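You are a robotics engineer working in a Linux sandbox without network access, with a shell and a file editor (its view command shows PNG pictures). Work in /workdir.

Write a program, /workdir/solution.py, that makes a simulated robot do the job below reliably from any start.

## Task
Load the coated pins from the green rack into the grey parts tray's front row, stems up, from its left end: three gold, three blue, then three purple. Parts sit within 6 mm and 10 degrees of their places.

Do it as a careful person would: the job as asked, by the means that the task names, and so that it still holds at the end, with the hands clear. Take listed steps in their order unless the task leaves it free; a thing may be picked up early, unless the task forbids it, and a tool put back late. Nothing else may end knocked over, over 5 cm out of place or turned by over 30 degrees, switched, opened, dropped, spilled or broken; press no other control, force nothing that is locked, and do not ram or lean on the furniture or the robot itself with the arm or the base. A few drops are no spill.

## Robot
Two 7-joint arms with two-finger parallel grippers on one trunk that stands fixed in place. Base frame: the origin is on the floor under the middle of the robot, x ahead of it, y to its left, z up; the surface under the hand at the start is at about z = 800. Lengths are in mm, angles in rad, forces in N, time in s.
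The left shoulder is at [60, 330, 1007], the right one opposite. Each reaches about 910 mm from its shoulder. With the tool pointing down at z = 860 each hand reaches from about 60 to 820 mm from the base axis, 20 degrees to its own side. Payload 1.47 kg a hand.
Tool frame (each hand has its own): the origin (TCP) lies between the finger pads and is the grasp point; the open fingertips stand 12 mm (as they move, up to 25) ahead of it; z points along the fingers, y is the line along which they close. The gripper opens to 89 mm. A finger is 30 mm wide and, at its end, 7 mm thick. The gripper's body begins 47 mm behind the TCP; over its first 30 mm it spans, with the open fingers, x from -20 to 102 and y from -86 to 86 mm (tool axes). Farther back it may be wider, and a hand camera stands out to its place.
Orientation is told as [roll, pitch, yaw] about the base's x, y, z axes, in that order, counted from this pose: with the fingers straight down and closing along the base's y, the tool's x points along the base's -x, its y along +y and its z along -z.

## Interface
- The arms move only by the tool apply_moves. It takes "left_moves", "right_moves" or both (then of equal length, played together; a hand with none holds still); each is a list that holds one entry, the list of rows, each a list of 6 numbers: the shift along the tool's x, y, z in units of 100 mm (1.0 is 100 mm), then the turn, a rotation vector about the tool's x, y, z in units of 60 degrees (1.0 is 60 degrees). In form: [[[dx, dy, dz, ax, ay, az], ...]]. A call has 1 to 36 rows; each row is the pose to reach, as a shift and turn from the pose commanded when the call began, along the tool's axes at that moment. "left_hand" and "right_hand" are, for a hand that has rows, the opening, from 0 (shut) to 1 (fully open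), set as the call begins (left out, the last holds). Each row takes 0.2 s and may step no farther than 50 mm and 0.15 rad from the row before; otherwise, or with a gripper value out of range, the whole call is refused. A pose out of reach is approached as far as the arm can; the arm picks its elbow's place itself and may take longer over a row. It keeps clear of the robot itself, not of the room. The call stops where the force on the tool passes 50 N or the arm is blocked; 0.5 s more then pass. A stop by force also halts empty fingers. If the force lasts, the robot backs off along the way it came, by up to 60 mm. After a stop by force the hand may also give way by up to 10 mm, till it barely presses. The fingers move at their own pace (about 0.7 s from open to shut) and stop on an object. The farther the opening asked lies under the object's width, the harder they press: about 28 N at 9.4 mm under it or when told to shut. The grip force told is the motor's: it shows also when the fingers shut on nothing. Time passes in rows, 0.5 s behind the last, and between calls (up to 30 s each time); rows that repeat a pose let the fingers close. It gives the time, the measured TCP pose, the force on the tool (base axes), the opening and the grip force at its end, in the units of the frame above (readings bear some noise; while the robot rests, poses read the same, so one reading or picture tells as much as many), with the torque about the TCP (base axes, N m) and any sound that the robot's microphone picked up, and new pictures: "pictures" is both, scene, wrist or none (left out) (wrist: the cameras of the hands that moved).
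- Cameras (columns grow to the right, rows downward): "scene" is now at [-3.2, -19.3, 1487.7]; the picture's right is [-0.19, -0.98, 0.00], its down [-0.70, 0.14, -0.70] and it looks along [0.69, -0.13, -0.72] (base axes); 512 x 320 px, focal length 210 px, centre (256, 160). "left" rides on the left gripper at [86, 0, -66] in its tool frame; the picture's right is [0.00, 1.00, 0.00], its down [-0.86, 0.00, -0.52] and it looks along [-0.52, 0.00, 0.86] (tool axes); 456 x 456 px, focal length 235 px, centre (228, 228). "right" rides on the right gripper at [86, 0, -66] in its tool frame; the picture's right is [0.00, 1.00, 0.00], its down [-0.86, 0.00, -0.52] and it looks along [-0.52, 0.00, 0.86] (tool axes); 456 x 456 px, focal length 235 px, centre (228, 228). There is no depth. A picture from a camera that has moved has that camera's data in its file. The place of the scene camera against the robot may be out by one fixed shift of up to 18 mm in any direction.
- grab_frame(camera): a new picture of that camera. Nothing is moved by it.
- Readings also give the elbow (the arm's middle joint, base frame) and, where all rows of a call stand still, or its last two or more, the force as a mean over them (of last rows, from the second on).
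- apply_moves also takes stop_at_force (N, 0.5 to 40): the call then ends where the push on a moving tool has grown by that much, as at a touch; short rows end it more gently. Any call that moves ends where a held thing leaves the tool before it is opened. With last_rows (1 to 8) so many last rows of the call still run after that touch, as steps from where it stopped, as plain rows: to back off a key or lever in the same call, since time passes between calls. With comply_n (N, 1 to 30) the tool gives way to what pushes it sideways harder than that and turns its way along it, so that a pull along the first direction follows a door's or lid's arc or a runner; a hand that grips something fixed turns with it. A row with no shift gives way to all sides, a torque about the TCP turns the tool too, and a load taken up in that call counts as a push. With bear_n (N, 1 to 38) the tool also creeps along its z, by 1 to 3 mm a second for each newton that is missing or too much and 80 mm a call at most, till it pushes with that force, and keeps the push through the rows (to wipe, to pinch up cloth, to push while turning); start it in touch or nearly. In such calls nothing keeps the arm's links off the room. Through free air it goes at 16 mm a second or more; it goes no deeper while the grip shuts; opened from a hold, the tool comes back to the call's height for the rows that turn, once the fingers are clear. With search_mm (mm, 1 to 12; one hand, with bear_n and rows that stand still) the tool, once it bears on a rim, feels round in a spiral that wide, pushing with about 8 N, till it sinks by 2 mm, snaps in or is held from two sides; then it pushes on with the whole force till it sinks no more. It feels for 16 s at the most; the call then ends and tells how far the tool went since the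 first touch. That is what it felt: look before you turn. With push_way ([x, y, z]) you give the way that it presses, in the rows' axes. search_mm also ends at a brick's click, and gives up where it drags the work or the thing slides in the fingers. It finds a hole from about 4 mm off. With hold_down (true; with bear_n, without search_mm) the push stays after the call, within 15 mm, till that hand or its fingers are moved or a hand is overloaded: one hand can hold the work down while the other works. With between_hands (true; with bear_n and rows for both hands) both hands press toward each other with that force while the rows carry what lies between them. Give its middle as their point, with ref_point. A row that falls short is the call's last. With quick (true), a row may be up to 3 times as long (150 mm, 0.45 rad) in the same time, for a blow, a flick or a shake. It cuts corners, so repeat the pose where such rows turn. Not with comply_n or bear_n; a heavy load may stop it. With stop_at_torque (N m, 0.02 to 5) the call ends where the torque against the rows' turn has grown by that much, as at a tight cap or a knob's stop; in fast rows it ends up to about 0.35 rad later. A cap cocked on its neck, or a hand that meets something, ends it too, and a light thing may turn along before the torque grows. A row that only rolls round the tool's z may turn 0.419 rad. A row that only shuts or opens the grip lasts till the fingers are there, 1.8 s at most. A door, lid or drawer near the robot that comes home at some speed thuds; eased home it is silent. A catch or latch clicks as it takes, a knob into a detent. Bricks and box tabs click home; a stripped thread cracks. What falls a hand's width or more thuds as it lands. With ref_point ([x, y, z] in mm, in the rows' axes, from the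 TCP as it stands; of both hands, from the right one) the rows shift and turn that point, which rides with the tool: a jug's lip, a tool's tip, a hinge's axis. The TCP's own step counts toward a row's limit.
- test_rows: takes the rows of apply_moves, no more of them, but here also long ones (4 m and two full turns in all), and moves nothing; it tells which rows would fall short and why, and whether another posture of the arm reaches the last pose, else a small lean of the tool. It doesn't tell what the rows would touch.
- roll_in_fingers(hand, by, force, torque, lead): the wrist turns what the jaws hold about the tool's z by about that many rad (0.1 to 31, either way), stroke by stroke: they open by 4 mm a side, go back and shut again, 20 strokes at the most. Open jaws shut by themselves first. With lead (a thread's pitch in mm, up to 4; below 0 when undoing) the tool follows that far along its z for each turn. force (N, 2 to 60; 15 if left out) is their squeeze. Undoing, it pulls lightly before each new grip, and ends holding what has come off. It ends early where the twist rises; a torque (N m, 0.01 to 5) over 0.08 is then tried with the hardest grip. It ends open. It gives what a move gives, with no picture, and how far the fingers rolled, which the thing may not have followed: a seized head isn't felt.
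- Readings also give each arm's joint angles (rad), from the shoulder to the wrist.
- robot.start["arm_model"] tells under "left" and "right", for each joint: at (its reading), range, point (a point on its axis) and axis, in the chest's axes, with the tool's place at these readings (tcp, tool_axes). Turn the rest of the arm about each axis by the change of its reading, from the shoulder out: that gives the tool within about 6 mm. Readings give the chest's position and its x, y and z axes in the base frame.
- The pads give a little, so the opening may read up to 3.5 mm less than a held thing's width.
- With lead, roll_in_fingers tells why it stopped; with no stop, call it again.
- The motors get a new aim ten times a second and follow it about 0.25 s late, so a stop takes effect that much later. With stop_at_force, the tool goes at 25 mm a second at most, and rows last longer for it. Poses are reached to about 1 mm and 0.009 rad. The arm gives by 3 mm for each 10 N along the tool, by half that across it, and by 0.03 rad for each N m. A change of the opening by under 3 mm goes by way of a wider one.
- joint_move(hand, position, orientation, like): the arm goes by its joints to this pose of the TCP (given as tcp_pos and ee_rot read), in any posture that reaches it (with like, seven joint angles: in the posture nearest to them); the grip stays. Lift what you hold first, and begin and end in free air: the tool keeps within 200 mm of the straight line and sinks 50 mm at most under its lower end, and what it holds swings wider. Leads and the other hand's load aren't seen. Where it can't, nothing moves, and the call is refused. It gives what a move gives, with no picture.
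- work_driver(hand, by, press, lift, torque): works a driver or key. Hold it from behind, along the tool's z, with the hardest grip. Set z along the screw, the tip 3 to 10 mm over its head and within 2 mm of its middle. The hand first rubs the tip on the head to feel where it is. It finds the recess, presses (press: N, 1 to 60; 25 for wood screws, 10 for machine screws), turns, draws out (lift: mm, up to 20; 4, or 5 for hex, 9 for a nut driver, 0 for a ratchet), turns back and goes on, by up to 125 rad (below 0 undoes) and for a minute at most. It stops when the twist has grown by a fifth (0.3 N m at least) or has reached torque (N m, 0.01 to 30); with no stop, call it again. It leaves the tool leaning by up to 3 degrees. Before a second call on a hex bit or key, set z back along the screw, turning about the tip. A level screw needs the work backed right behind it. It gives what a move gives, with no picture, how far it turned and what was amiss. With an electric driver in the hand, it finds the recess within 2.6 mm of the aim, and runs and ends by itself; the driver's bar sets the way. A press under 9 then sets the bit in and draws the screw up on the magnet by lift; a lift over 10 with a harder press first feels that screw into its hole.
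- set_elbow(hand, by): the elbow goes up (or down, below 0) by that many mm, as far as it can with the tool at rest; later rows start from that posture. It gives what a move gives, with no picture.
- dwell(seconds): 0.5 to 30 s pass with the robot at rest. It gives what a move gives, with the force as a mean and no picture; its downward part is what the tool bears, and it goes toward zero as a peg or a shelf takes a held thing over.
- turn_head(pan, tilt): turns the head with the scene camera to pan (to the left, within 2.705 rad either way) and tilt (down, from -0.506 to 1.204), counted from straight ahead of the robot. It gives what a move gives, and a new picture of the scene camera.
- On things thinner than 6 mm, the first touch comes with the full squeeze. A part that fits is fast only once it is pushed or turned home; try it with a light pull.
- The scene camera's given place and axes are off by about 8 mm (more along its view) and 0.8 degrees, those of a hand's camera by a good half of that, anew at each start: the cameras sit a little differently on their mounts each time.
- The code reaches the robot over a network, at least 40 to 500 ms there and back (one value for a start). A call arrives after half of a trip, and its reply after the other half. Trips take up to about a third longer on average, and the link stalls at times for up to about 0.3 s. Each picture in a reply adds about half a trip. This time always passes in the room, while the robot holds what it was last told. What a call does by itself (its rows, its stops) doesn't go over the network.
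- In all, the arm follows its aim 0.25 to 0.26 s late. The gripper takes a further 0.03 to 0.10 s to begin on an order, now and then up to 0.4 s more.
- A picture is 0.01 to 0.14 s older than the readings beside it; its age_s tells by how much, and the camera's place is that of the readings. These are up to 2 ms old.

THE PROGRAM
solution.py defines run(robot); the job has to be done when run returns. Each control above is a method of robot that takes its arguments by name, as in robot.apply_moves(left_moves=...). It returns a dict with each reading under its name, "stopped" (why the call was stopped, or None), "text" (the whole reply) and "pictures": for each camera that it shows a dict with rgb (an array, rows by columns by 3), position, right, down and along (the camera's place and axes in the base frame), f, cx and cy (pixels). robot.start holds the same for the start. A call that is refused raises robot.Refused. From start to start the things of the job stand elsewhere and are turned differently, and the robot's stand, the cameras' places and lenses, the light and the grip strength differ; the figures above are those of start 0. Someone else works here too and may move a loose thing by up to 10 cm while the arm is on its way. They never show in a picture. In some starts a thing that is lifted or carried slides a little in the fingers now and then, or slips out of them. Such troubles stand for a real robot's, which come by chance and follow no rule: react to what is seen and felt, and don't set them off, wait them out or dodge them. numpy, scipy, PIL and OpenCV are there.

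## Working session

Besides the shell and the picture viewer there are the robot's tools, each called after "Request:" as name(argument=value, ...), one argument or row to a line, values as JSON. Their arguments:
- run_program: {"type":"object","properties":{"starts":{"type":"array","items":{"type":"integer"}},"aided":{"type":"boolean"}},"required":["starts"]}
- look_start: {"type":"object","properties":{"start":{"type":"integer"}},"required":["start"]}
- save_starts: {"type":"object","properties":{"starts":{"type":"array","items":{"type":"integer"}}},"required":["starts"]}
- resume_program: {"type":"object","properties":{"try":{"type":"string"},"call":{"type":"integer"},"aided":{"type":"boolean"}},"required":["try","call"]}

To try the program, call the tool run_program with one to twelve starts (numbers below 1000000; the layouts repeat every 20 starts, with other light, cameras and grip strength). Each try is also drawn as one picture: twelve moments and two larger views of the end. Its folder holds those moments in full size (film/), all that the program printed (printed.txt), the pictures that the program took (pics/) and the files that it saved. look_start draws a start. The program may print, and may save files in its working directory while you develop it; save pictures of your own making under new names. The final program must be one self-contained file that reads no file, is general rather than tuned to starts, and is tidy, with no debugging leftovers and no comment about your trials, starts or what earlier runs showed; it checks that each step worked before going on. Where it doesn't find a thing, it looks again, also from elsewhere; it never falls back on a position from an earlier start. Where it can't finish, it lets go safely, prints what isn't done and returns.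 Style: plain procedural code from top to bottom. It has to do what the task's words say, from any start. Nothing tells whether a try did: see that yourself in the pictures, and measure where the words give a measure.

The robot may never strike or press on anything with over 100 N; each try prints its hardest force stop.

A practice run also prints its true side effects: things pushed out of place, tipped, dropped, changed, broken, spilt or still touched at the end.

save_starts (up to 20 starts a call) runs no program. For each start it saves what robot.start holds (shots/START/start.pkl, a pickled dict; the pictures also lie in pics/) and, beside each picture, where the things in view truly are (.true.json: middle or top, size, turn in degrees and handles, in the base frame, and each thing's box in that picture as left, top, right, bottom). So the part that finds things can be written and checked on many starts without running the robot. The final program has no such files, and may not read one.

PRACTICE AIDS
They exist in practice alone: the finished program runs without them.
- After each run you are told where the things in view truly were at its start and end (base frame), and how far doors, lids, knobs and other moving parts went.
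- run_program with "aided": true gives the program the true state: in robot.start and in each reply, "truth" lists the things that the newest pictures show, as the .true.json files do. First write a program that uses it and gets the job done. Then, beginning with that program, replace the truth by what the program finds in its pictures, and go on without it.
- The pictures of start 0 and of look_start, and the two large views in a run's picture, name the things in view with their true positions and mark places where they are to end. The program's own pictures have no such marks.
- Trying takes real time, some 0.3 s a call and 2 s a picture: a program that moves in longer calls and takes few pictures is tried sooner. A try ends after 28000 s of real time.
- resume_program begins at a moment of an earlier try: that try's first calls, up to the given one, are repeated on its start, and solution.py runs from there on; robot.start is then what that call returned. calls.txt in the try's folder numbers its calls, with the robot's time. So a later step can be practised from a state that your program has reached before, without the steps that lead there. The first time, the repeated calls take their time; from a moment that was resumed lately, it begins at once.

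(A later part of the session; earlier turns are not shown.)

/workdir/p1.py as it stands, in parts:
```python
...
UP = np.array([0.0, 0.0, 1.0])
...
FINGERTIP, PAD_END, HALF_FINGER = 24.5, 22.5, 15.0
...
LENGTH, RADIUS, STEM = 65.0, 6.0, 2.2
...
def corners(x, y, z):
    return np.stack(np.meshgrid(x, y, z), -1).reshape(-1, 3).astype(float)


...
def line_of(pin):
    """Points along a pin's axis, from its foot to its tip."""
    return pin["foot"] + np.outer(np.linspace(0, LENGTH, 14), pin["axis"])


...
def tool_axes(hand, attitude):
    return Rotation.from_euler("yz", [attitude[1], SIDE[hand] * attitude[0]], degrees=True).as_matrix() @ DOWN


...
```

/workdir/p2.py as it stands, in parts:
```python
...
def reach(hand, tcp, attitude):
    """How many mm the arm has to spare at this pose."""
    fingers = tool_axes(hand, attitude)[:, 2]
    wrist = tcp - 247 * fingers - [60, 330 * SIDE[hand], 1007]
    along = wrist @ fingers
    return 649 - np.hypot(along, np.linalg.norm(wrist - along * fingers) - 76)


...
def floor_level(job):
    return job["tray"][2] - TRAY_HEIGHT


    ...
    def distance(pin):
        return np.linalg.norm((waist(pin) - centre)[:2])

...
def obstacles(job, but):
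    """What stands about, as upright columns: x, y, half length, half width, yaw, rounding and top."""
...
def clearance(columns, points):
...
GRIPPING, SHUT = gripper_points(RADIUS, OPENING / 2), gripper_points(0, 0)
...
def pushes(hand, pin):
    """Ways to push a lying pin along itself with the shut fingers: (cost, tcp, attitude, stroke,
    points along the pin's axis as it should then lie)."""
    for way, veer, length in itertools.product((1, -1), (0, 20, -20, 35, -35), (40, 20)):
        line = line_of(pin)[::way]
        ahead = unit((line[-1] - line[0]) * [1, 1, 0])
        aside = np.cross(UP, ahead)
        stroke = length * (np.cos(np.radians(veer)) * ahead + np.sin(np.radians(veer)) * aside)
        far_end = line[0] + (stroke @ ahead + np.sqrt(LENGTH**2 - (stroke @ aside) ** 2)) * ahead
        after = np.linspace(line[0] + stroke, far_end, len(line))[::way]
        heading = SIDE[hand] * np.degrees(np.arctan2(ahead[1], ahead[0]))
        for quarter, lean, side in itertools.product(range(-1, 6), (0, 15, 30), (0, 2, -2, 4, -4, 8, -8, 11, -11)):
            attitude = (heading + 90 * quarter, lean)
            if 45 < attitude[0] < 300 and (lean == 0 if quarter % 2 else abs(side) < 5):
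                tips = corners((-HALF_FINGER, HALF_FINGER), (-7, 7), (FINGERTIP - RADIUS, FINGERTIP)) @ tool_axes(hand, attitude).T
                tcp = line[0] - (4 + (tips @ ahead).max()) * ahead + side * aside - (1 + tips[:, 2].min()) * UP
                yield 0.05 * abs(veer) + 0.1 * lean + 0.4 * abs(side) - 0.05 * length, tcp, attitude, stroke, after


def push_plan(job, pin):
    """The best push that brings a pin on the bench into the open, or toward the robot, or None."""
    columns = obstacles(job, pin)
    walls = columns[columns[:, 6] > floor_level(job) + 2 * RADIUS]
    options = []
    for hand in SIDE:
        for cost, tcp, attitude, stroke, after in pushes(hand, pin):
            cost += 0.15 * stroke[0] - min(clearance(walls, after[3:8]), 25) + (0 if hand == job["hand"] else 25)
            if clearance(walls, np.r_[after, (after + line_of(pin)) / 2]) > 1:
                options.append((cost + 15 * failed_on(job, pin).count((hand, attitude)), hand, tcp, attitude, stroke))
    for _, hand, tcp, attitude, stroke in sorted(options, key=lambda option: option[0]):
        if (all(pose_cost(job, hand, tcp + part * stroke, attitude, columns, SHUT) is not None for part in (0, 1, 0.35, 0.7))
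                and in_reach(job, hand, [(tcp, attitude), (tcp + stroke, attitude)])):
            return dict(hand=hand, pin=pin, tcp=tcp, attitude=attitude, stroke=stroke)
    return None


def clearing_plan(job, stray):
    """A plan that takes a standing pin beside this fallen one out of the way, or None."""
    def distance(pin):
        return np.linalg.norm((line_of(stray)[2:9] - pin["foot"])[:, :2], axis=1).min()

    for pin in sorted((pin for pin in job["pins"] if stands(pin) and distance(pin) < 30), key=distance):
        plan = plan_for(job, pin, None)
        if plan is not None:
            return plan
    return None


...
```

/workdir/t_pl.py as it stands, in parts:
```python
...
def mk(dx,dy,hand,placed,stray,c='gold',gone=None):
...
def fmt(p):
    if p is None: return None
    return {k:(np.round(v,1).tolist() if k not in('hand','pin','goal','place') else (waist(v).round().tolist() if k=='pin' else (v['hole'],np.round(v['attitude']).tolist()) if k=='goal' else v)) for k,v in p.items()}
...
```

```bash
cd /workdir && cat p3.py; cat build.sh devtail.py droptail.py cfg.py t_pl.py sm.py lg.sh show.py
```

```text
# ---------------------------------------------------------------- handling a pin

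def set_fingers(job, hand, opening):
    rows = {hand + "_moves": [[[0.0] * 6] * 2], hand + "_hand": opening / FULL_OPENING}
    job["reply"] = job["robot"].apply_moves(**rows)
    return job["reply"][hand + "_opening"]


def still_held(job, hand):
    if job["reply"][hand + "_opening"] < 2:
        job["held"] = None
    return job["held"] is not None


def held_pin(job, hand):
    tcp, tool = tool_pose(job["reply"], hand)
    held = job["held"]
    return dict(held, foot=tcp + tool @ held["foot"], axis=tool @ held["axis"])


def hold_as(job, hand, pin, width):
    tcp, tool = tool_pose(job["reply"], hand)
    job["held"] = dict(colour=pin["colour"], width=width, foot=tool.T @ (pin["foot"] - tcp) * [1, 0, 1],
                       axis=unit(tool.T @ pin["axis"] * [1, 0, 1]))


def pose_for(job, hand, foot, turn):
    """The pose that stands the held pin upright with its foot here."""
    attitude = (turn, upright_lean(job["held"]["axis"]))
    return foot - tool_axes(hand, attitude) @ job["held"]["foot"], attitude


def let_go(job, hand):
    set_fingers(job, hand, OPENING)
    job["held"] = None
    shift(job, hand, 50 * UP, step=12)


def take(job, plan):
    """Checks from close by that the pin is where it was seen, grips it and draws it up."""
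    hand, pin, attitude = plan["hand"], plan["pin"], plan["attitude"]
    if not travel(job, hand, plan["tcp"] + 55 * UP, attitude, opening=OPENING, look=True):
        return False
    view, = without([current_view(job, hand)], [other for other in job["pins"] if other is not pin])
    tool = tool_axes(hand, attitude)
    standing = abs(pin["axis"][2]) > 0.99
    seen = fit_pin(pin["views"] + [view], pin, [3, 3, 0.3, 0.02, 0.02] if standing else [3, 3, 3, 0.1, 3], tool[:, 1])
    cover = coverage(view, seen)
    if cover is not None and cover < 0.5:
        return False
    tcp = seen["foot"] - tool @ plan["foot"]
    move(job, hand, [(tcp + 55 * UP, attitude), (tcp - (0 if standing else 1) * UP, attitude)], step=5, touch=5)
    if pose_now(job, hand)[0][2] < tcp[2] + 3.5:
        hold_as(job, hand, seen, 2 * RADIUS)
        if abs(set_fingers(job, hand, 0) - 2 * RADIUS) < 2.5 and shift(job, hand, 22 * UP, step=5, touch=15):
            job["pins"] = [other for other in job["pins"] if other is not pin]
            return True
    let_go(job, hand)
    return False


def push(job, plan):
    """Pushes a lying pin gently with the shut fingers. True if the stroke ran to its end."""
    hand, tcp, attitude = plan["hand"], plan["tcp"], plan["attitude"]
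    done = travel(job, hand, tcp + 55 * UP, attitude, opening=0) and move(job, hand, [(tcp, attitude)], step=4, touch=4)
    if pose_now(job, hand)[0][2] < tcp[2] + 2.5:
        done = move(job, hand, [(np.r_[(tcp + plan["stroke"])[:2], pose_now(job, hand)[0][2]], attitude)], step=3, touch=4)
        shift(job, hand, -2 * unit(plan["stroke"]))
    shift(job, hand, 50 * UP, step=12)
    return done


def measure_slide(job, hand):
    """Looks at a pin that has slid down to its stem, against the empty part of the tray."""
    travel(job, hand, on_tray(job["tray"], (45, 50)) + 125 * UP, (180, pose_now(job, hand)[1][1]), look=True)
    if not still_held(job, hand):
        return
    view = current_view(job, hand)
    view = dict(view, free=np.ones_like(view["free"]), block=np.zeros_like(view["block"]))
    across = tool_pose(job["reply"], hand)[1][:, 1]
    fits = [fit_pin([view], held_pin(job, hand), [0.1, 0.5, 12, 6, 0.1], across, slide) for slide in (0, -12, -20, -28)]
    hold_as(job, hand, max(fits, key=lambda fit: fit["match"]), job["reply"][hand + "_opening"])


def walled_in(job, hand):
    """Feels whether the held pin's foot is in a hole: lifted a little, it then can't move sideways."""
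    shift(job, hand, 3 * UP)
    tcp, attitude = pose_now(job, hand)
    walls = []
    for side in (3.5, -3.5):
        if move(job, hand, [(tcp + side * tool_axes(hand, attitude)[:, 1], attitude)], step=0.7, touch=3):
            return False
        walls.append(pose_now(job, hand)[0])
    move(job, hand, [(np.mean(walls, 0), attitude)])
    return still_held(job, hand)


def carry_over(job, hand, hole, turn):
    """Carries the held pin over the tray's empty rows to above this hole. Gives the hole's middle as
    seen from there, or None if the pin is gone or the tray can't be found."""
    for _ in range(3):
        goal = pose_for(job, hand, hole_at(job["tray"], hole) + 45 * UP, turn)
        stops = route(job, pose_now(job, hand), goal)
        behind = stops[1][0] + 35 * tray_axes(job["tray"])[0]
        if np.linalg.norm((stops[0][0] - stops[1][0])[:2]) > 70 and reach(hand, behind, goal[1]) > 10:
            stops.insert(1, (behind, goal[1]))
        arrived = move(job, hand, stops, look=True)
        if not still_held(job, hand):
            return None
        if not arrived:
            continue
        index, centres, share = sight_holes(current_view(job, hand), job["tray"])
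        if share is None:
            return hole_at(job["tray"], hole)
        off = np.median(centres - hole_at(job["tray"], index), axis=0) if share > 0.5 else None
        if off is not None and np.linalg.norm(off) < 1.5:
            return hole_at(job["tray"], hole) + off
        if not follow_tray(job):
            return None
    return None


def seat(job, hand, hole, turn):
    """Lowers the held pin into this hole. True once its foot is felt to be in."""
    middle, nudge = None, np.zeros(3)
    for aside in (0, 0, 0, 2.5, -2.5, 5, -5):
        if not still_held(job, hand):
            return False
        if middle is None:
            middle = carry_over(job, hand, hole, turn)
            if middle is None:
                return False
        if job["reply"][hand + "_opening"] < job["held"]["width"] - 1.5:
            measure_slide(job, hand)
            middle, nudge = None, np.zeros(3)
            continue
        target = middle + nudge + aside * unit(tool_axes(hand, (turn, 0))[:, 0])
        firm = job["held"]["width"] > 2 * RADIUS - 1.5
        tcp, attitude = pose_for(job, hand, target + (7 if firm else 14) * UP, turn)
        if move(job, hand, [(np.r_[tcp[:2], pose_now(job, hand)[0][2]], attitude), (tcp, attitude)], step=5, touch=4):
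            depth = min(DEPTH + 1.5, lowest_finger(job["held"]["foot"], job["held"]["axis"]) - 1)
            move(job, hand, [pose_for(job, hand, target - depth * UP, turn)], step=2, touch=12 if firm else 7)
        if not still_held(job, hand):
            return False
        aside_force = np.array(job["reply"][hand + "_wrist_force"]) * [1, 1, 0]
        sunk = middle[2] - held_pin(job, hand)["foot"][2]
        if sunk > 8 and job["reply"][hand + "_opening"] > 2 * RADIUS - 1.5:
            return True
        if walled_in(job, hand):
            shift(job, hand, -4 * UP, step=2, touch=3)
            return still_held(job, hand)
        if job["held"] is not None and sunk < 0:
            job["held"]["foot"] = job["held"]["foot"] + sunk * job["held"]["axis"]
        if np.linalg.norm(aside_force) > 2:
            nudge = nudge + 1.2 * unit(aside_force)
        shift(job, hand, 8 * UP)
    return False


def lay_down(job, hand):
    """Lays the held pin flat on the bench in front of the tray. Gives the spot."""
    held = job["held"]
    goal = best_destination(job, hand, 0, held["foot"], held["axis"], obstacles(job, None), only_bench=True)
    if goal is None:
        goal = dict(tcp=on_tray(job["tray"], (-170, 0)) - (TRAY_HEIGHT - FINGERTIP) * UP, attitude=(180, 0))
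    travel(job, hand, goal["tcp"] + 50 * UP, goal["attitude"])
    if still_held(job, hand):
        move(job, hand, [(goal["tcp"], goal["attitude"])], step=4, touch=3)
    spot = pose_now(job, hand)[0]
    let_go(job, hand)
    return spot


def put(job, plan):
    """Brings the held pin where the plan says. True if it is then seen in its place."""
    hand, hole, colour = plan["hand"], plan["goal"]["hole"], plan["pin"]["colour"]
    if hole is None or not seat(job, hand, hole, plan["goal"]["attitude"][0]):
        job["spot"] = pose_now(job, hand)[0] if job["held"] is None else lay_down(job, hand)
        return False
    let_go(job, hand)
    job["spot"] = seat_of(job, hole)
    if hole != (0, plan["place"]):
        return False
    view = look_from(job, hand, job["spot"] + [-80, 0, 210])
    pin = fit_pin([view], dict(colour=colour, foot=job["spot"], axis=UP, range=0.0), [0.05, 0.05, 0.1, 0.02, 0.02])
    if pin["match"] < 0.6:
        return False
    job["pins"].append(pin)
    return True


# ---------------------------------------------------------------- the job

def follow_tray(job):
    """Finds the tray anew; the pins in their places go along with it."""
    placed = [(pin, place_of(job, pin)) for pin in job["pins"]]
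    found = locate_tray(job, job["hand"])
    for pin, place in placed:
        if place is not None:
            pin["foot"] = seat_of(job, (0, place))
    return found


def look_again(job):
    """Takes stock after something unforeseen: the tray, the rack, and any pin that is unaccounted for."""
    follow_tray(job)
    job["pins"] = [pin for pin in job["pins"] if place_of(job, pin) is not None]
    survey_rack(job)
    search(job, job["spot"])


def set_up(job):
    """Finds the tray, picks the hand that reaches the work best, calibrates it and finds the pins."""
    for hand in SIDE:
        park(job, hand)
    for hand in SIDE:
        if hand != job["hand"]:
            park(job, job["hand"])
            job["hand"] = hand
        if locate_tray(job, hand):
            break
    else:
        return "the tray was not found"
    work = [on_tray(job["tray"], offset) + 30 * UP for offset in ((0, 170), (150, -160))]
    hands = sorted(SIDE, key=lambda hand: -min(reach(hand, point, (180, 15)) for point in work))
    if not any(use_hand(job, hand) for hand in hands):
        return "no hand camera could be calibrated on the tray"
    if not survey_rack(job):
        return "the green rack was not found"
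    job["spot"] = np.r_[job["racks"][0][:2], floor_level(job)]
    if lacking(job):
        search(job, job["spot"])
    return None


def load_tray(job):
    """Fills the places from the left. Gives what went wrong, or None once the row is seen to be complete."""
    fruitless = 0
    for _ in range(36):
        if not open_places(job):
            follow_tray(job)
            job["spot"] = hole_at(job["tray"], (0, len(ORDER) // 2))
            survey(job, job["spot"])
            if not open_places(job):
                return None
            search(job, job["spot"])
            continue
        plan = next_plan(job)
        if plan is None:
            fruitless += 1
            if fruitless > 2:
                return "no further pin could be found and gripped"
            look_again(job)
        elif plan["hand"] != job["hand"]:
            job["spot"] = waist(plan["pin"])
            if not use_hand(job, plan["hand"]):
                return "the other hand's camera could not be calibrated"
            look_again(job)
        elif not (push if "stroke" in plan else take)(job, plan):
            job["spot"] = waist(plan["pin"])
            job["failed"].append((plan["hand"], plan["attitude"], job["spot"]))
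            look_again(job)
        elif "stroke" in plan:
            job["spot"] = waist(plan["pin"]) + plan["stroke"]
            look_again(job)
        elif not put(job, plan):
            look_again(job)
    return "the attempts were used up"


def run(robot):
    job = dict(robot=robot, reply=robot.start, hand="left", turn=dict(left=0.0, right=0.0), error={},
               aim={hand: tool_pose(robot.start, hand) for hand in SIDE},
               tray=np.array([0, 0, BENCH_LEVEL + TRAY_HEIGHT, 0]), tray_seen=False,
               racks=[], pins=[], held=None, spot=None, failed=[])
    try:
        trouble = set_up(job) or load_tray(job)
    except robot.Refused as refusal:
        trouble = f"a call was refused ({refusal})"
    if job["held"] is not None:
        lay_down(job, job["hand"])
    park(job, job["hand"])
    if trouble is None:
        print("All nine pins are seen in their places.")
    else:
        print(f"Not done, as {trouble}. Still open, counted from the left:",
              ", ".join(f"place {k + 1} ({ORDER[k]})" for k in open_places(job)) or "the last check")
cd /workdir; cat p1.py p2.py p3.py > main.py; cat main.py "$@" > solution.py; python3 -c "import solution"


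# ==== DEV ====
import pickle, time, traceback
_LOG = []
def _fmt(x):
    if isinstance(x, np.ndarray): return str(np.round(x, 1).tolist())
    if isinstance(x, (float, np.floating)): return str(round(float(x), 2))
    if isinstance(x, (tuple, list)): return '(' + ' '.join(_fmt(y) for y in x) + ')'
    if isinstance(x, dict): return '{' + ' '.join(k + '=' + _fmt(v) for k, v in x.items() if k not in ('views', 'robot', 'reply', 'told', 'grey', 'pin')) + '}' if 'grey' not in x else 'view'
    return str(x)
def _say(*a):
    open('out.txt', 'a').write(' '.join(_fmt(x) for x in a) + '\n')
_STACK = []
class _Proxy:
    def __init__(s, robot): s.r = robot; s.start = robot.start; s.Refused = robot.Refused; s.n = 0; s.cmd = {h: tool_pose(robot.start, h) for h in SIDE}
    def __getattr__(s, name):
        f = getattr(s.r, name)
        def g(**k):
            r = f(**k); s.n += 1
            if name == 'test_rows':
                if 'short' in r['text']: _say(s.n, 'test', r['text'][:200])
                return r
            _LOG.append(dict(r, tag='/'.join(_STACK), n=s.n))
            if name == 'apply_moves':
                h = 'left' if 'left_moves' in k else 'right'
                p, R = tool_pose(r, h)
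                row = np.array(k[h + '_moves'][0][-1]); c, C = s.cmd[h]
                s.cmd[h] = (p, R) if r['stopped'] else (c + C @ row[:3] * 100, C @ Rotation.from_rotvec(row[3:] * np.pi / 3).as_matrix())
                _LOG[-1]['cmd'] = s.cmd[h]; _LOG[-1]['args'] = k
                _say(s.n, '/'.join(_STACK[-2:]), h[0], 't', r['time_s'], p, 'F', np.array(r[h + '_wrist_force']), 'op', r[h + '_opening'], r[h + '_gripper_force'], (r['stopped'] or '')[:75], [k[:40] for k in r if 'reach' in k or 'sound' in k or 'hear' in k] or '')
            return r
        return g
def _wrap(name, show=None):
    f = globals()[name]
    def g(*a, **k):
        _STACK.append(name); t = time.process_time()
        try: r = f(*a, **k)
        finally: _STACK.pop()
        _say('  <', name, _fmt(r) if show is None else show(a, r), 'cpu', round(time.process_time() - t, 1))
        return r
    globals()[name] = g
def _pins(job): return ' '.join(p['colour'][0] + _fmt(p['foot'] + 32.5 * p['axis']) + ('' if p['axis'][2] > 0.9999 else _fmt(p['axis'] * 100)) + '%.2f' % p.get('match', 0) for p in job['pins'])
_wrap('locate_tray', lambda a, r: (r, a[0]['tray'][:3], np.degrees(a[0]['tray'][3])))
_wrap('calibrate', lambda a, r: (r, a[0]['tray'][:3], a[0]['error']))
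_wrap('survey', lambda a, r: _pins(a[0]))
_wrap('survey_rack', lambda a, r: (r, a[0]['racks']))
_wrap('put', lambda a, r: (r, a[0]['pins'][-1].get('match', 0) if a[0]['pins'] else 0))
_wrap('measure_slide', lambda a, r: a[0]['held'])
_wrap('take', lambda a, r: (r, a[0]['held']))
for _n in ('next_plan', 'push', 'seat', 'walled_in', 'carry_over', 'lay_down', 'let_go', 'search', 'park'): _wrap(_n)
_run = run
def run(robot):
    try: _run(_Proxy(robot))
    except Exception: _say(traceback.format_exc()); raise
    finally: pickle.dump([robot.start] + _LOG, open('log.pkl', 'wb'))

_carry = carry_over
_rng = []
_drops = [0]
def carry_over(job, hand, hole, turn):
    if not _rng: _rng.append(np.random.default_rng([SEED, int(job['robot'].start['pictures']['scene']['rgb'].sum())]))
    rng = _rng[0]
    if _drops[0] < MAXDROPS and abs(upright_lean(job['held']['axis'])) < 45 and rng.random() < PDROP:
        _drops[0] += 1
        goal = pose_for(job, hand, hole_at(job["tray"], hole) + 45 * UP, turn)
        stops = route(job, pose_now(job, hand), goal)
        behind = stops[1][0] + 35 * tray_axes(job["tray"])[0]
        if np.linalg.norm((stops[0][0] - stops[1][0])[:2]) > 70 and reach(hand, behind, goal[1]) > 10:
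            stops.insert(1, (behind, goal[1]))
        path = path_through(job, hand, stops, 35, 7)
        k = rng.integers(len(path))
        move(job, hand, path[:k] + [(path[k][0] + np.r_[rng.normal(0, 4, 2), 0], path[k][1] + [0, rng.normal(0, 5)])])
        _say('DROP at', held_pin(job, hand)['foot'], k, len(path))
        set_fingers(job, hand, 20); set_fingers(job, hand, 20); set_fingers(job, hand, 0)
        if not still_held(job, hand): return None
    return _carry(job, hand, hole, turn)
SEED, MAXDROPS, PDROP = 1, 3, 0.35
import time,numpy as np, main
from main import *
main.in_reach=lambda *a:True
def mk(dx,dy,hand,placed,stray,c='gold',gone=None):
    tray=np.array([531.2+dx,-141.6+dy,840,np.radians(1)])
    job=dict(tray=tray,hand=hand,failed=[],racks=[(612+dx,4+dy,86,35,0),(615+dx,120+dy,38,62,0)],pins=[])
    rack=[('gold',544,21),('gold',612,21),('gold',680,21),('blue',544,-13),('blue',578,21),('blue',646,21),('purple',578,-13),('purple',612,-13),('purple',646,-13)]
    for k,(col,x,y) in enumerate(rack):
        if k<placed: job['pins'].append(dict(colour=col,foot=seat_of(job,(0,k)),axis=UP))
        elif k>placed: job['pins'].append(dict(colour=col,foot=np.array([x+dx,y+dy,808.]),axis=UP))
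    ax=unit(np.array(stray[1],float))
    job['pins'].append(dict(colour=ORDER[placed],foot=np.array(stray[0],float)-32.5*ax,axis=ax))
    return job
def fmt(p):
    if p is None: return None
    return {k:(np.round(v,1).tolist() if k not in('hand','pin','goal','place') else (waist(v).round().tolist() if k=='pin' else (v['hole'],np.round(v['attitude']).tolist()) if k=='goal' else v)) for k,v in p.items()}
if __name__=='__main__':
  for a in [(50,150,'left',1,((681,199,806),(1,-.05,0))),(50,50,'right',1,((684,51,830),(.17,-1,0))),(50,150,'left',2,((797,178,806),(.82,-.57,0))),(50,50,'right',2,((593,5,806),(-1,.1,0))),(0,150,'left',2,((527,-33,846),(-.81,-.59,0))),(0,0,'right',5,((511,-200,806),(0.02,1,0)))]:
    job=mk(*a); t=time.process_time(); p=next_plan(job); print(round(time.process_time()-t,1),fmt(p))
import sys,re,glob,pickle,numpy as np
for run in sorted(glob.glob('runs/%s_*'%sys.argv[1]),key=lambda s:int(s.split('start')[1])):
    txt=open(run+'/out.txt').read().split('\n'); ev=[]; n=0
    for i,l in enumerate(txt):
        m=re.match(r'(\d+) ',l)
        if m: n=int(m[1])
        if l.startswith('DROP'): ev.append('\n   %d %s'%(n,l.replace(', ',',')))
        elif 'left the tool' in l: ev.append('\n   %d SLIP %s'%(n,re.search(r'\[.*?\]',l)[0]))
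        elif '< search' in l:
            s=[x for x in txt[:i] if '< survey ' in x][-1]
            ev.append(' '.join(re.findall(r'\w\[[^\]]*\]\[[^\]]*\][\d.]+',s)).replace(', ',',') or 'nostray')
        elif 'walled_in' in l and '<' in l: ev.append('w' if 'False' in l else 'W')
        elif '< take (False' in l: ev.append('takeX%d'%n)
        elif '< seat False' in l and 'None' not in txt[i-1]: ev.append('seatX%d'%n)
        elif '< put (False' in l and 'seat False' not in txt[i-1]: ev.append('putX%d'%n)
        elif '< next_plan None' in l: ev.append('NOPLAN%d'%n)
        elif '< push' in l: ev.append('push%d%s'%(n,'X' if 'False' in l else ''))
        elif '< next_plan' in l and 'place=None' in l: ev.append('clear%d'%n)
        elif '< next_plan' in l:
            m=re.search(r'cost=([\d.]+) hand=(\w).*?goal=.*?hole=(\(.*?\)|None)',l)
            if m and float(m[1])>12: ev.append('plan(%s,%s,%s)'%(m[1],m[2],m[3]))
        elif '< measure' in l: ev.append('STEM%d'%n)
        elif '< lay_down' in l: ev.append('lay%d'%n)
        elif '< calibrate (False' in l or 'locate_tray (False' in l: ev.append('CALX%d'%n)
        elif 'Error' in l: ev.append(l)
        elif 'stopped' in l and 'as much as' not in l: ev.append('STOP%d:%s'%(n,l.split('stopped')[1][20:70]))
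    print(run[5:],n,' '.join(ev))
# usage: lg.sh run from to   (call numbers)
awk -v a=$2 -v b=$3 '/^[0-9]/{n=$1} n>=a&&n<=b' $1/out.txt | grep -v "settle\|< let_go\|< park\|< carry_over \[" | sed 's/the force on the tool changed by as much as//; s/stopped in row/STOP/; s/(right hand)://; s/(left hand)://; s/ cpu [0-9.]*$//; s/, /,/g' | cut -c1-${4:-260}
import pickle,sys,numpy as np,cv2
from mont import mont
def load(run): return {r.get('n',0):r for r in pickle.load(open(run+'/log.pkl','rb'))}
if __name__=='__main__':
    L=load(sys.argv[1]); ims=[]
    crop=int(sys.argv[2])
    for n in map(int,sys.argv[3:]):
        r=L[n]; im=list(r['pictures'].values())[0]['rgb'][...,::-1]
        a=(456-crop)//2
        im=cv2.resize(im[a:a+crop,a:a+crop],(600,600),interpolation=cv2.INTER_CUBIC)
        cv2.putText(im,str(n),(5,20),0,0.7,(0,255,255),2); ims.append(im)
    mont(ims,'m.png',3,1)
```

```bash
cd /workdir && cat > t_ch.py <<'E'
from t_pl import *
job=mk(50,150,'left',1,((681,199,806),(1,-.05,0)))
pin=job['pins'][-1]
columns=obstacles(job,pin)
walls = columns[columns[:, 6] > floor_level(job) + 2 * RADIUS]
n=0;best=[]
for cost,tcp,att,stroke,after in pushes('left',pin):
    c=clearance(walls, np.r_[after, (after + line_of(pin)) / 2])
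    pts=SHUT@tool_axes('left',att).T+tcp
    best.append((round(clearance(columns[1:],pts),1),round(c,1),tcp.round().tolist(),np.round(att).tolist(),stroke.round().tolist(),round(reach('left',tcp,att))))
best.sort(reverse=True)
for b in best[:12]: print(b)
E
python3 t_ch.py; ls runs | tail -12; ls
```

```text
(np.float64(3.3), np.float64(6.4), [725.0, 208.0, 830.0], [267.0, 0.0], [-20.0, 1.0, 0.0], 45)
(np.float64(3.3), np.float64(6.4), [725.0, 208.0, 830.0], [267.0, 0.0], [-40.0, 2.0, 0.0], 45)
(np.float64(3.3), np.float64(6.4), [725.0, 208.0, 830.0], [87.0, 0.0], [-20.0, 1.0, 0.0], 45)
(np.float64(3.3), np.float64(6.4), [725.0, 208.0, 830.0], [87.0, 0.0], [-40.0, 2.0, 0.0], 45)
(np.float64(3.3), np.float64(2.9), [725.0, 208.0, 830.0], [267.0, 0.0], [-18.0, 8.0, 0.0], 45)
(np.float64(3.3), np.float64(2.9), [725.0, 208.0, 830.0], [87.0, 0.0], [-18.0, 8.0, 0.0], 45)
(np.float64(3.3), np.float64(2.5), [725.0, 208.0, 830.0], [267.0, 0.0], [-19.0, -6.0, 0.0], 45)
(np.float64(3.3), np.float64(2.5), [725.0, 208.0, 830.0], [87.0, 0.0], [-19.0, -6.0, 0.0], 45)
(np.float64(3.3), np.float64(-1.7), [725.0, 208.0, 830.0], [267.0, 0.0], [-16.0, 12.0, 0.0], 45)
(np.float64(3.3), np.float64(-1.7), [725.0, 208.0, 830.0], [87.0, 0.0], [-16.0, 12.0, 0.0], 45)
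(np.float64(3.3), np.float64(-2.3), [725.0, 208.0, 830.0], [267.0, 0.0], [-17.0, -11.0, 0.0], 45)
(np.float64(3.3), np.float64(-2.3), [725.0, 208.0, 830.0], [87.0, 0.0], [-17.0, -11.0, 0.0], 45)
010_start13
010_start8
010_start9
011_start8
012_start14
012_start15
012_start16
012_start17
012_start18
012_start19
012_start4
012_start5
aided_v1.py
build.sh
cal.py
cal0.pkl
cal1.pkl
cal2.pkl
cal3.pkl
cal4.pkl
cal6.pkl
cfg.py
dev.py
devtail.py
droptail.py
exp1.py
kin.py
lg.sh
lib0.py
m.png
m2.png
m_scene.png
main.py
main_v1.py
mont.py
mot.py
p1.py
p2.py
p3.py
pics
runs
shots
show.py
sm.py
solution.py
start0
t_cal.py
t_cal2.py
t_cal3.py
t_cal4.py
t_ch.py
t_cmd.py
t_col.py
t_held.py
t_held2.py
t_pin.py
t_pl.py
t_plan.py
t_put.py
t_shape.py
t_sv.py
t_tray.py
t_tray2.py
t_tray3.py
t_z.py
tab.py
vis.py
```

```bash
cd /workdir && python3 - <<'E'
s=open('p2.py').read()
old=s[s.index("        for quarter, lean, side in itertools.product(range(-1, 6)"):s.index("def push_plan")]
new='''        for quarter, lean, side in itertools.product(range(-1, 6), (0, 15, 30), (0, 2, -2, 4, -4, 8, -8, 11, -11)):
            attitude = (heading + 90 * quarter, lean)
            if 45 < attitude[0] < 300 and (lean == 0 if quarter % 2 else abs(side) < 5):
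                tips = corners((-HALF_FINGER, HALF_FINGER), (-7, 7), (FINGERTIP - RADIUS, FINGERTIP)) @ tool_axes(hand, attitude).T
                tcp = line[0] - (4 + (tips @ ahead).max()) * ahead + side * aside - tips[:, 2].min() * UP
                for low in (2, 0.5):
                    cost = 0.05 * abs(veer) + 0.1 * lean + 0.4 * abs(side) - 0.05 * length - 2 * low
                    yield cost, tcp - low * UP, attitude, stroke, after


'''
print(old)
E
cat > t_ch.py <<'E'
from t_pl import *
job=mk(50,150,'left',1,((681,199,806),(1,-.05,0)))
pin=job['pins'][-1]
job['pins']=[pin]
columns=obstacles(job,pin)
walls = columns[columns[:, 6] > floor_level(job) + 2 * RADIUS]
n=0;best=[]
for cost,tcp,att,stroke,after in pushes('left',pin):
    if abs(att[0]-180)>20: continue
    c=clearance(walls, np.r_[after, (after + line_of(pin)) / 2])
    pts=SHUT@tool_axes('left',att).T+tcp
    best.append((round(min(clearance(columns[1:],pts+k*stroke) for k in (0,.5,1)),1),round(c,1),tcp.round(1).tolist(),np.round(att).tolist(),stroke.round().tolist(),round(reach('left',tcp,att))))
best.sort(reverse=True)
for b in best[:12]: print(b)
print(fmt(push_plan(job,pin)))
E
python3 t_ch.py
```

```text
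        for quarter, lean, side in itertools.product(range(-1, 6), (0, 15, 30), (0, 2, -2, 4, -4, 8, -8, 11, -11)):
            attitude = (heading + 90 * quarter, lean)
            if 45 < attitude[0] < 300 and (lean == 0 if quarter % 2 else abs(side) < 5):
                tips = corners((-HALF_FINGER, HALF_FINGER), (-7, 7), (FINGERTIP - RADIUS, FINGERTIP)) @ tool_axes(hand, attitude).T
                tcp = line[0] - (4 + (tips @ ahead).max()) * ahead + side * aside - (1 + tips[:, 2].min()) * UP
                yield 0.05 * abs(veer) + 0.1 * lean + 0.4 * abs(side) - 0.05 * length, tcp, attitude, stroke, after



(np.float64(0.5), np.float64(7.4), [629.5, 199.6, 829.5], [177.0, 0.0], [20.0, -1.0, 0.0], 136)
(np.float64(0.5), np.float64(6.6), [629.5, 199.6, 829.5], [177.0, 0.0], [40.0, -2.0, 0.0], 136)
(np.float64(0.5), np.float64(6.4), [732.5, 198.4, 829.5], [177.0, 0.0], [-20.0, 1.0, 0.0], 36)
(np.float64(-0.2), np.float64(7.4), [629.4, 197.6, 829.5], [177.0, 0.0], [20.0, -1.0, 0.0], 136)
(np.float64(-0.2), np.float64(7.4), [623.6, 199.9, 832.5], [177.0, 15.0], [20.0, -1.0, 0.0], 205)
(np.float64(-0.2), np.float64(7.4), [623.5, 197.9, 832.5], [177.0, 15.0], [20.0, -1.0, 0.0], 204)
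(np.float64(-0.2), np.float64(6.6), [623.6, 199.9, 832.5], [177.0, 15.0], [40.0, -2.0, 0.0], 205)
(np.float64(-0.2), np.float64(6.4), [732.5, 198.4, 829.5], [177.0, 0.0], [-40.0, 2.0, 0.0], 36)
(np.float64(-0.2), np.float64(6.4), [727.2, 198.7, 832.5], [177.0, 15.0], [-20.0, 1.0, 0.0], 104)
(np.float64(-0.3), np.float64(6.4), [732.4, 196.4, 829.5], [177.0, 0.0], [-20.0, 1.0, 0.0], 35)
(np.float64(-0.3), np.float64(6.4), [732.4, 196.4, 829.5], [177.0, 0.0], [-40.0, 2.0, 0.0], 35)
(np.float64(-0.3), np.float64(6.4), [727.2, 198.7, 832.5], [177.0, 15.0], [-40.0, 2.0, 0.0], 104)
{'hand': 'left', 'pin': [682.0, 199.0, 806.0], 'tcp': [629.5, 199.6, 829.5], 'attitude': [177.1, 0.0], 'stroke': [20.0, -1.0, 0.0]}
```

```bash
cd /workdir && python3 - <<'E'
s=open('p2.py').read()
s=s.replace("side * aside - (1 + tips[:, 2].min()) * UP","side * aside - (tips[:, 2].min() - 0.3) * UP")
s=s.replace("distance(pin) < 30), key=distance)","distance(pin) < 50), key=distance)")
open('p2.py','w').write(s)
E
python3 t_ch.py | tail -4; sh build.sh devtail.py
```

```text
(np.float64(-0.3), np.float64(6.4), [732.4, 196.4, 829.5], [177.0, 0.0], [-20.0, 1.0, 0.0], 35)
(np.float64(-0.3), np.float64(6.4), [732.4, 196.4, 829.5], [177.0, 0.0], [-40.0, 2.0, 0.0], 35)
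(np.float64(-0.3), np.float64(6.4), [727.2, 198.7, 832.5], [177.0, 15.0], [-40.0, 2.0, 0.0], 104)
{'hand': 'left', 'pin': [682.0, 199.0, 806.0], 'tcp': [629.5, 199.6, 829.5], 'attitude': [177.1, 0.0], 'stroke': [20.0, -1.0, 0.0]}
```

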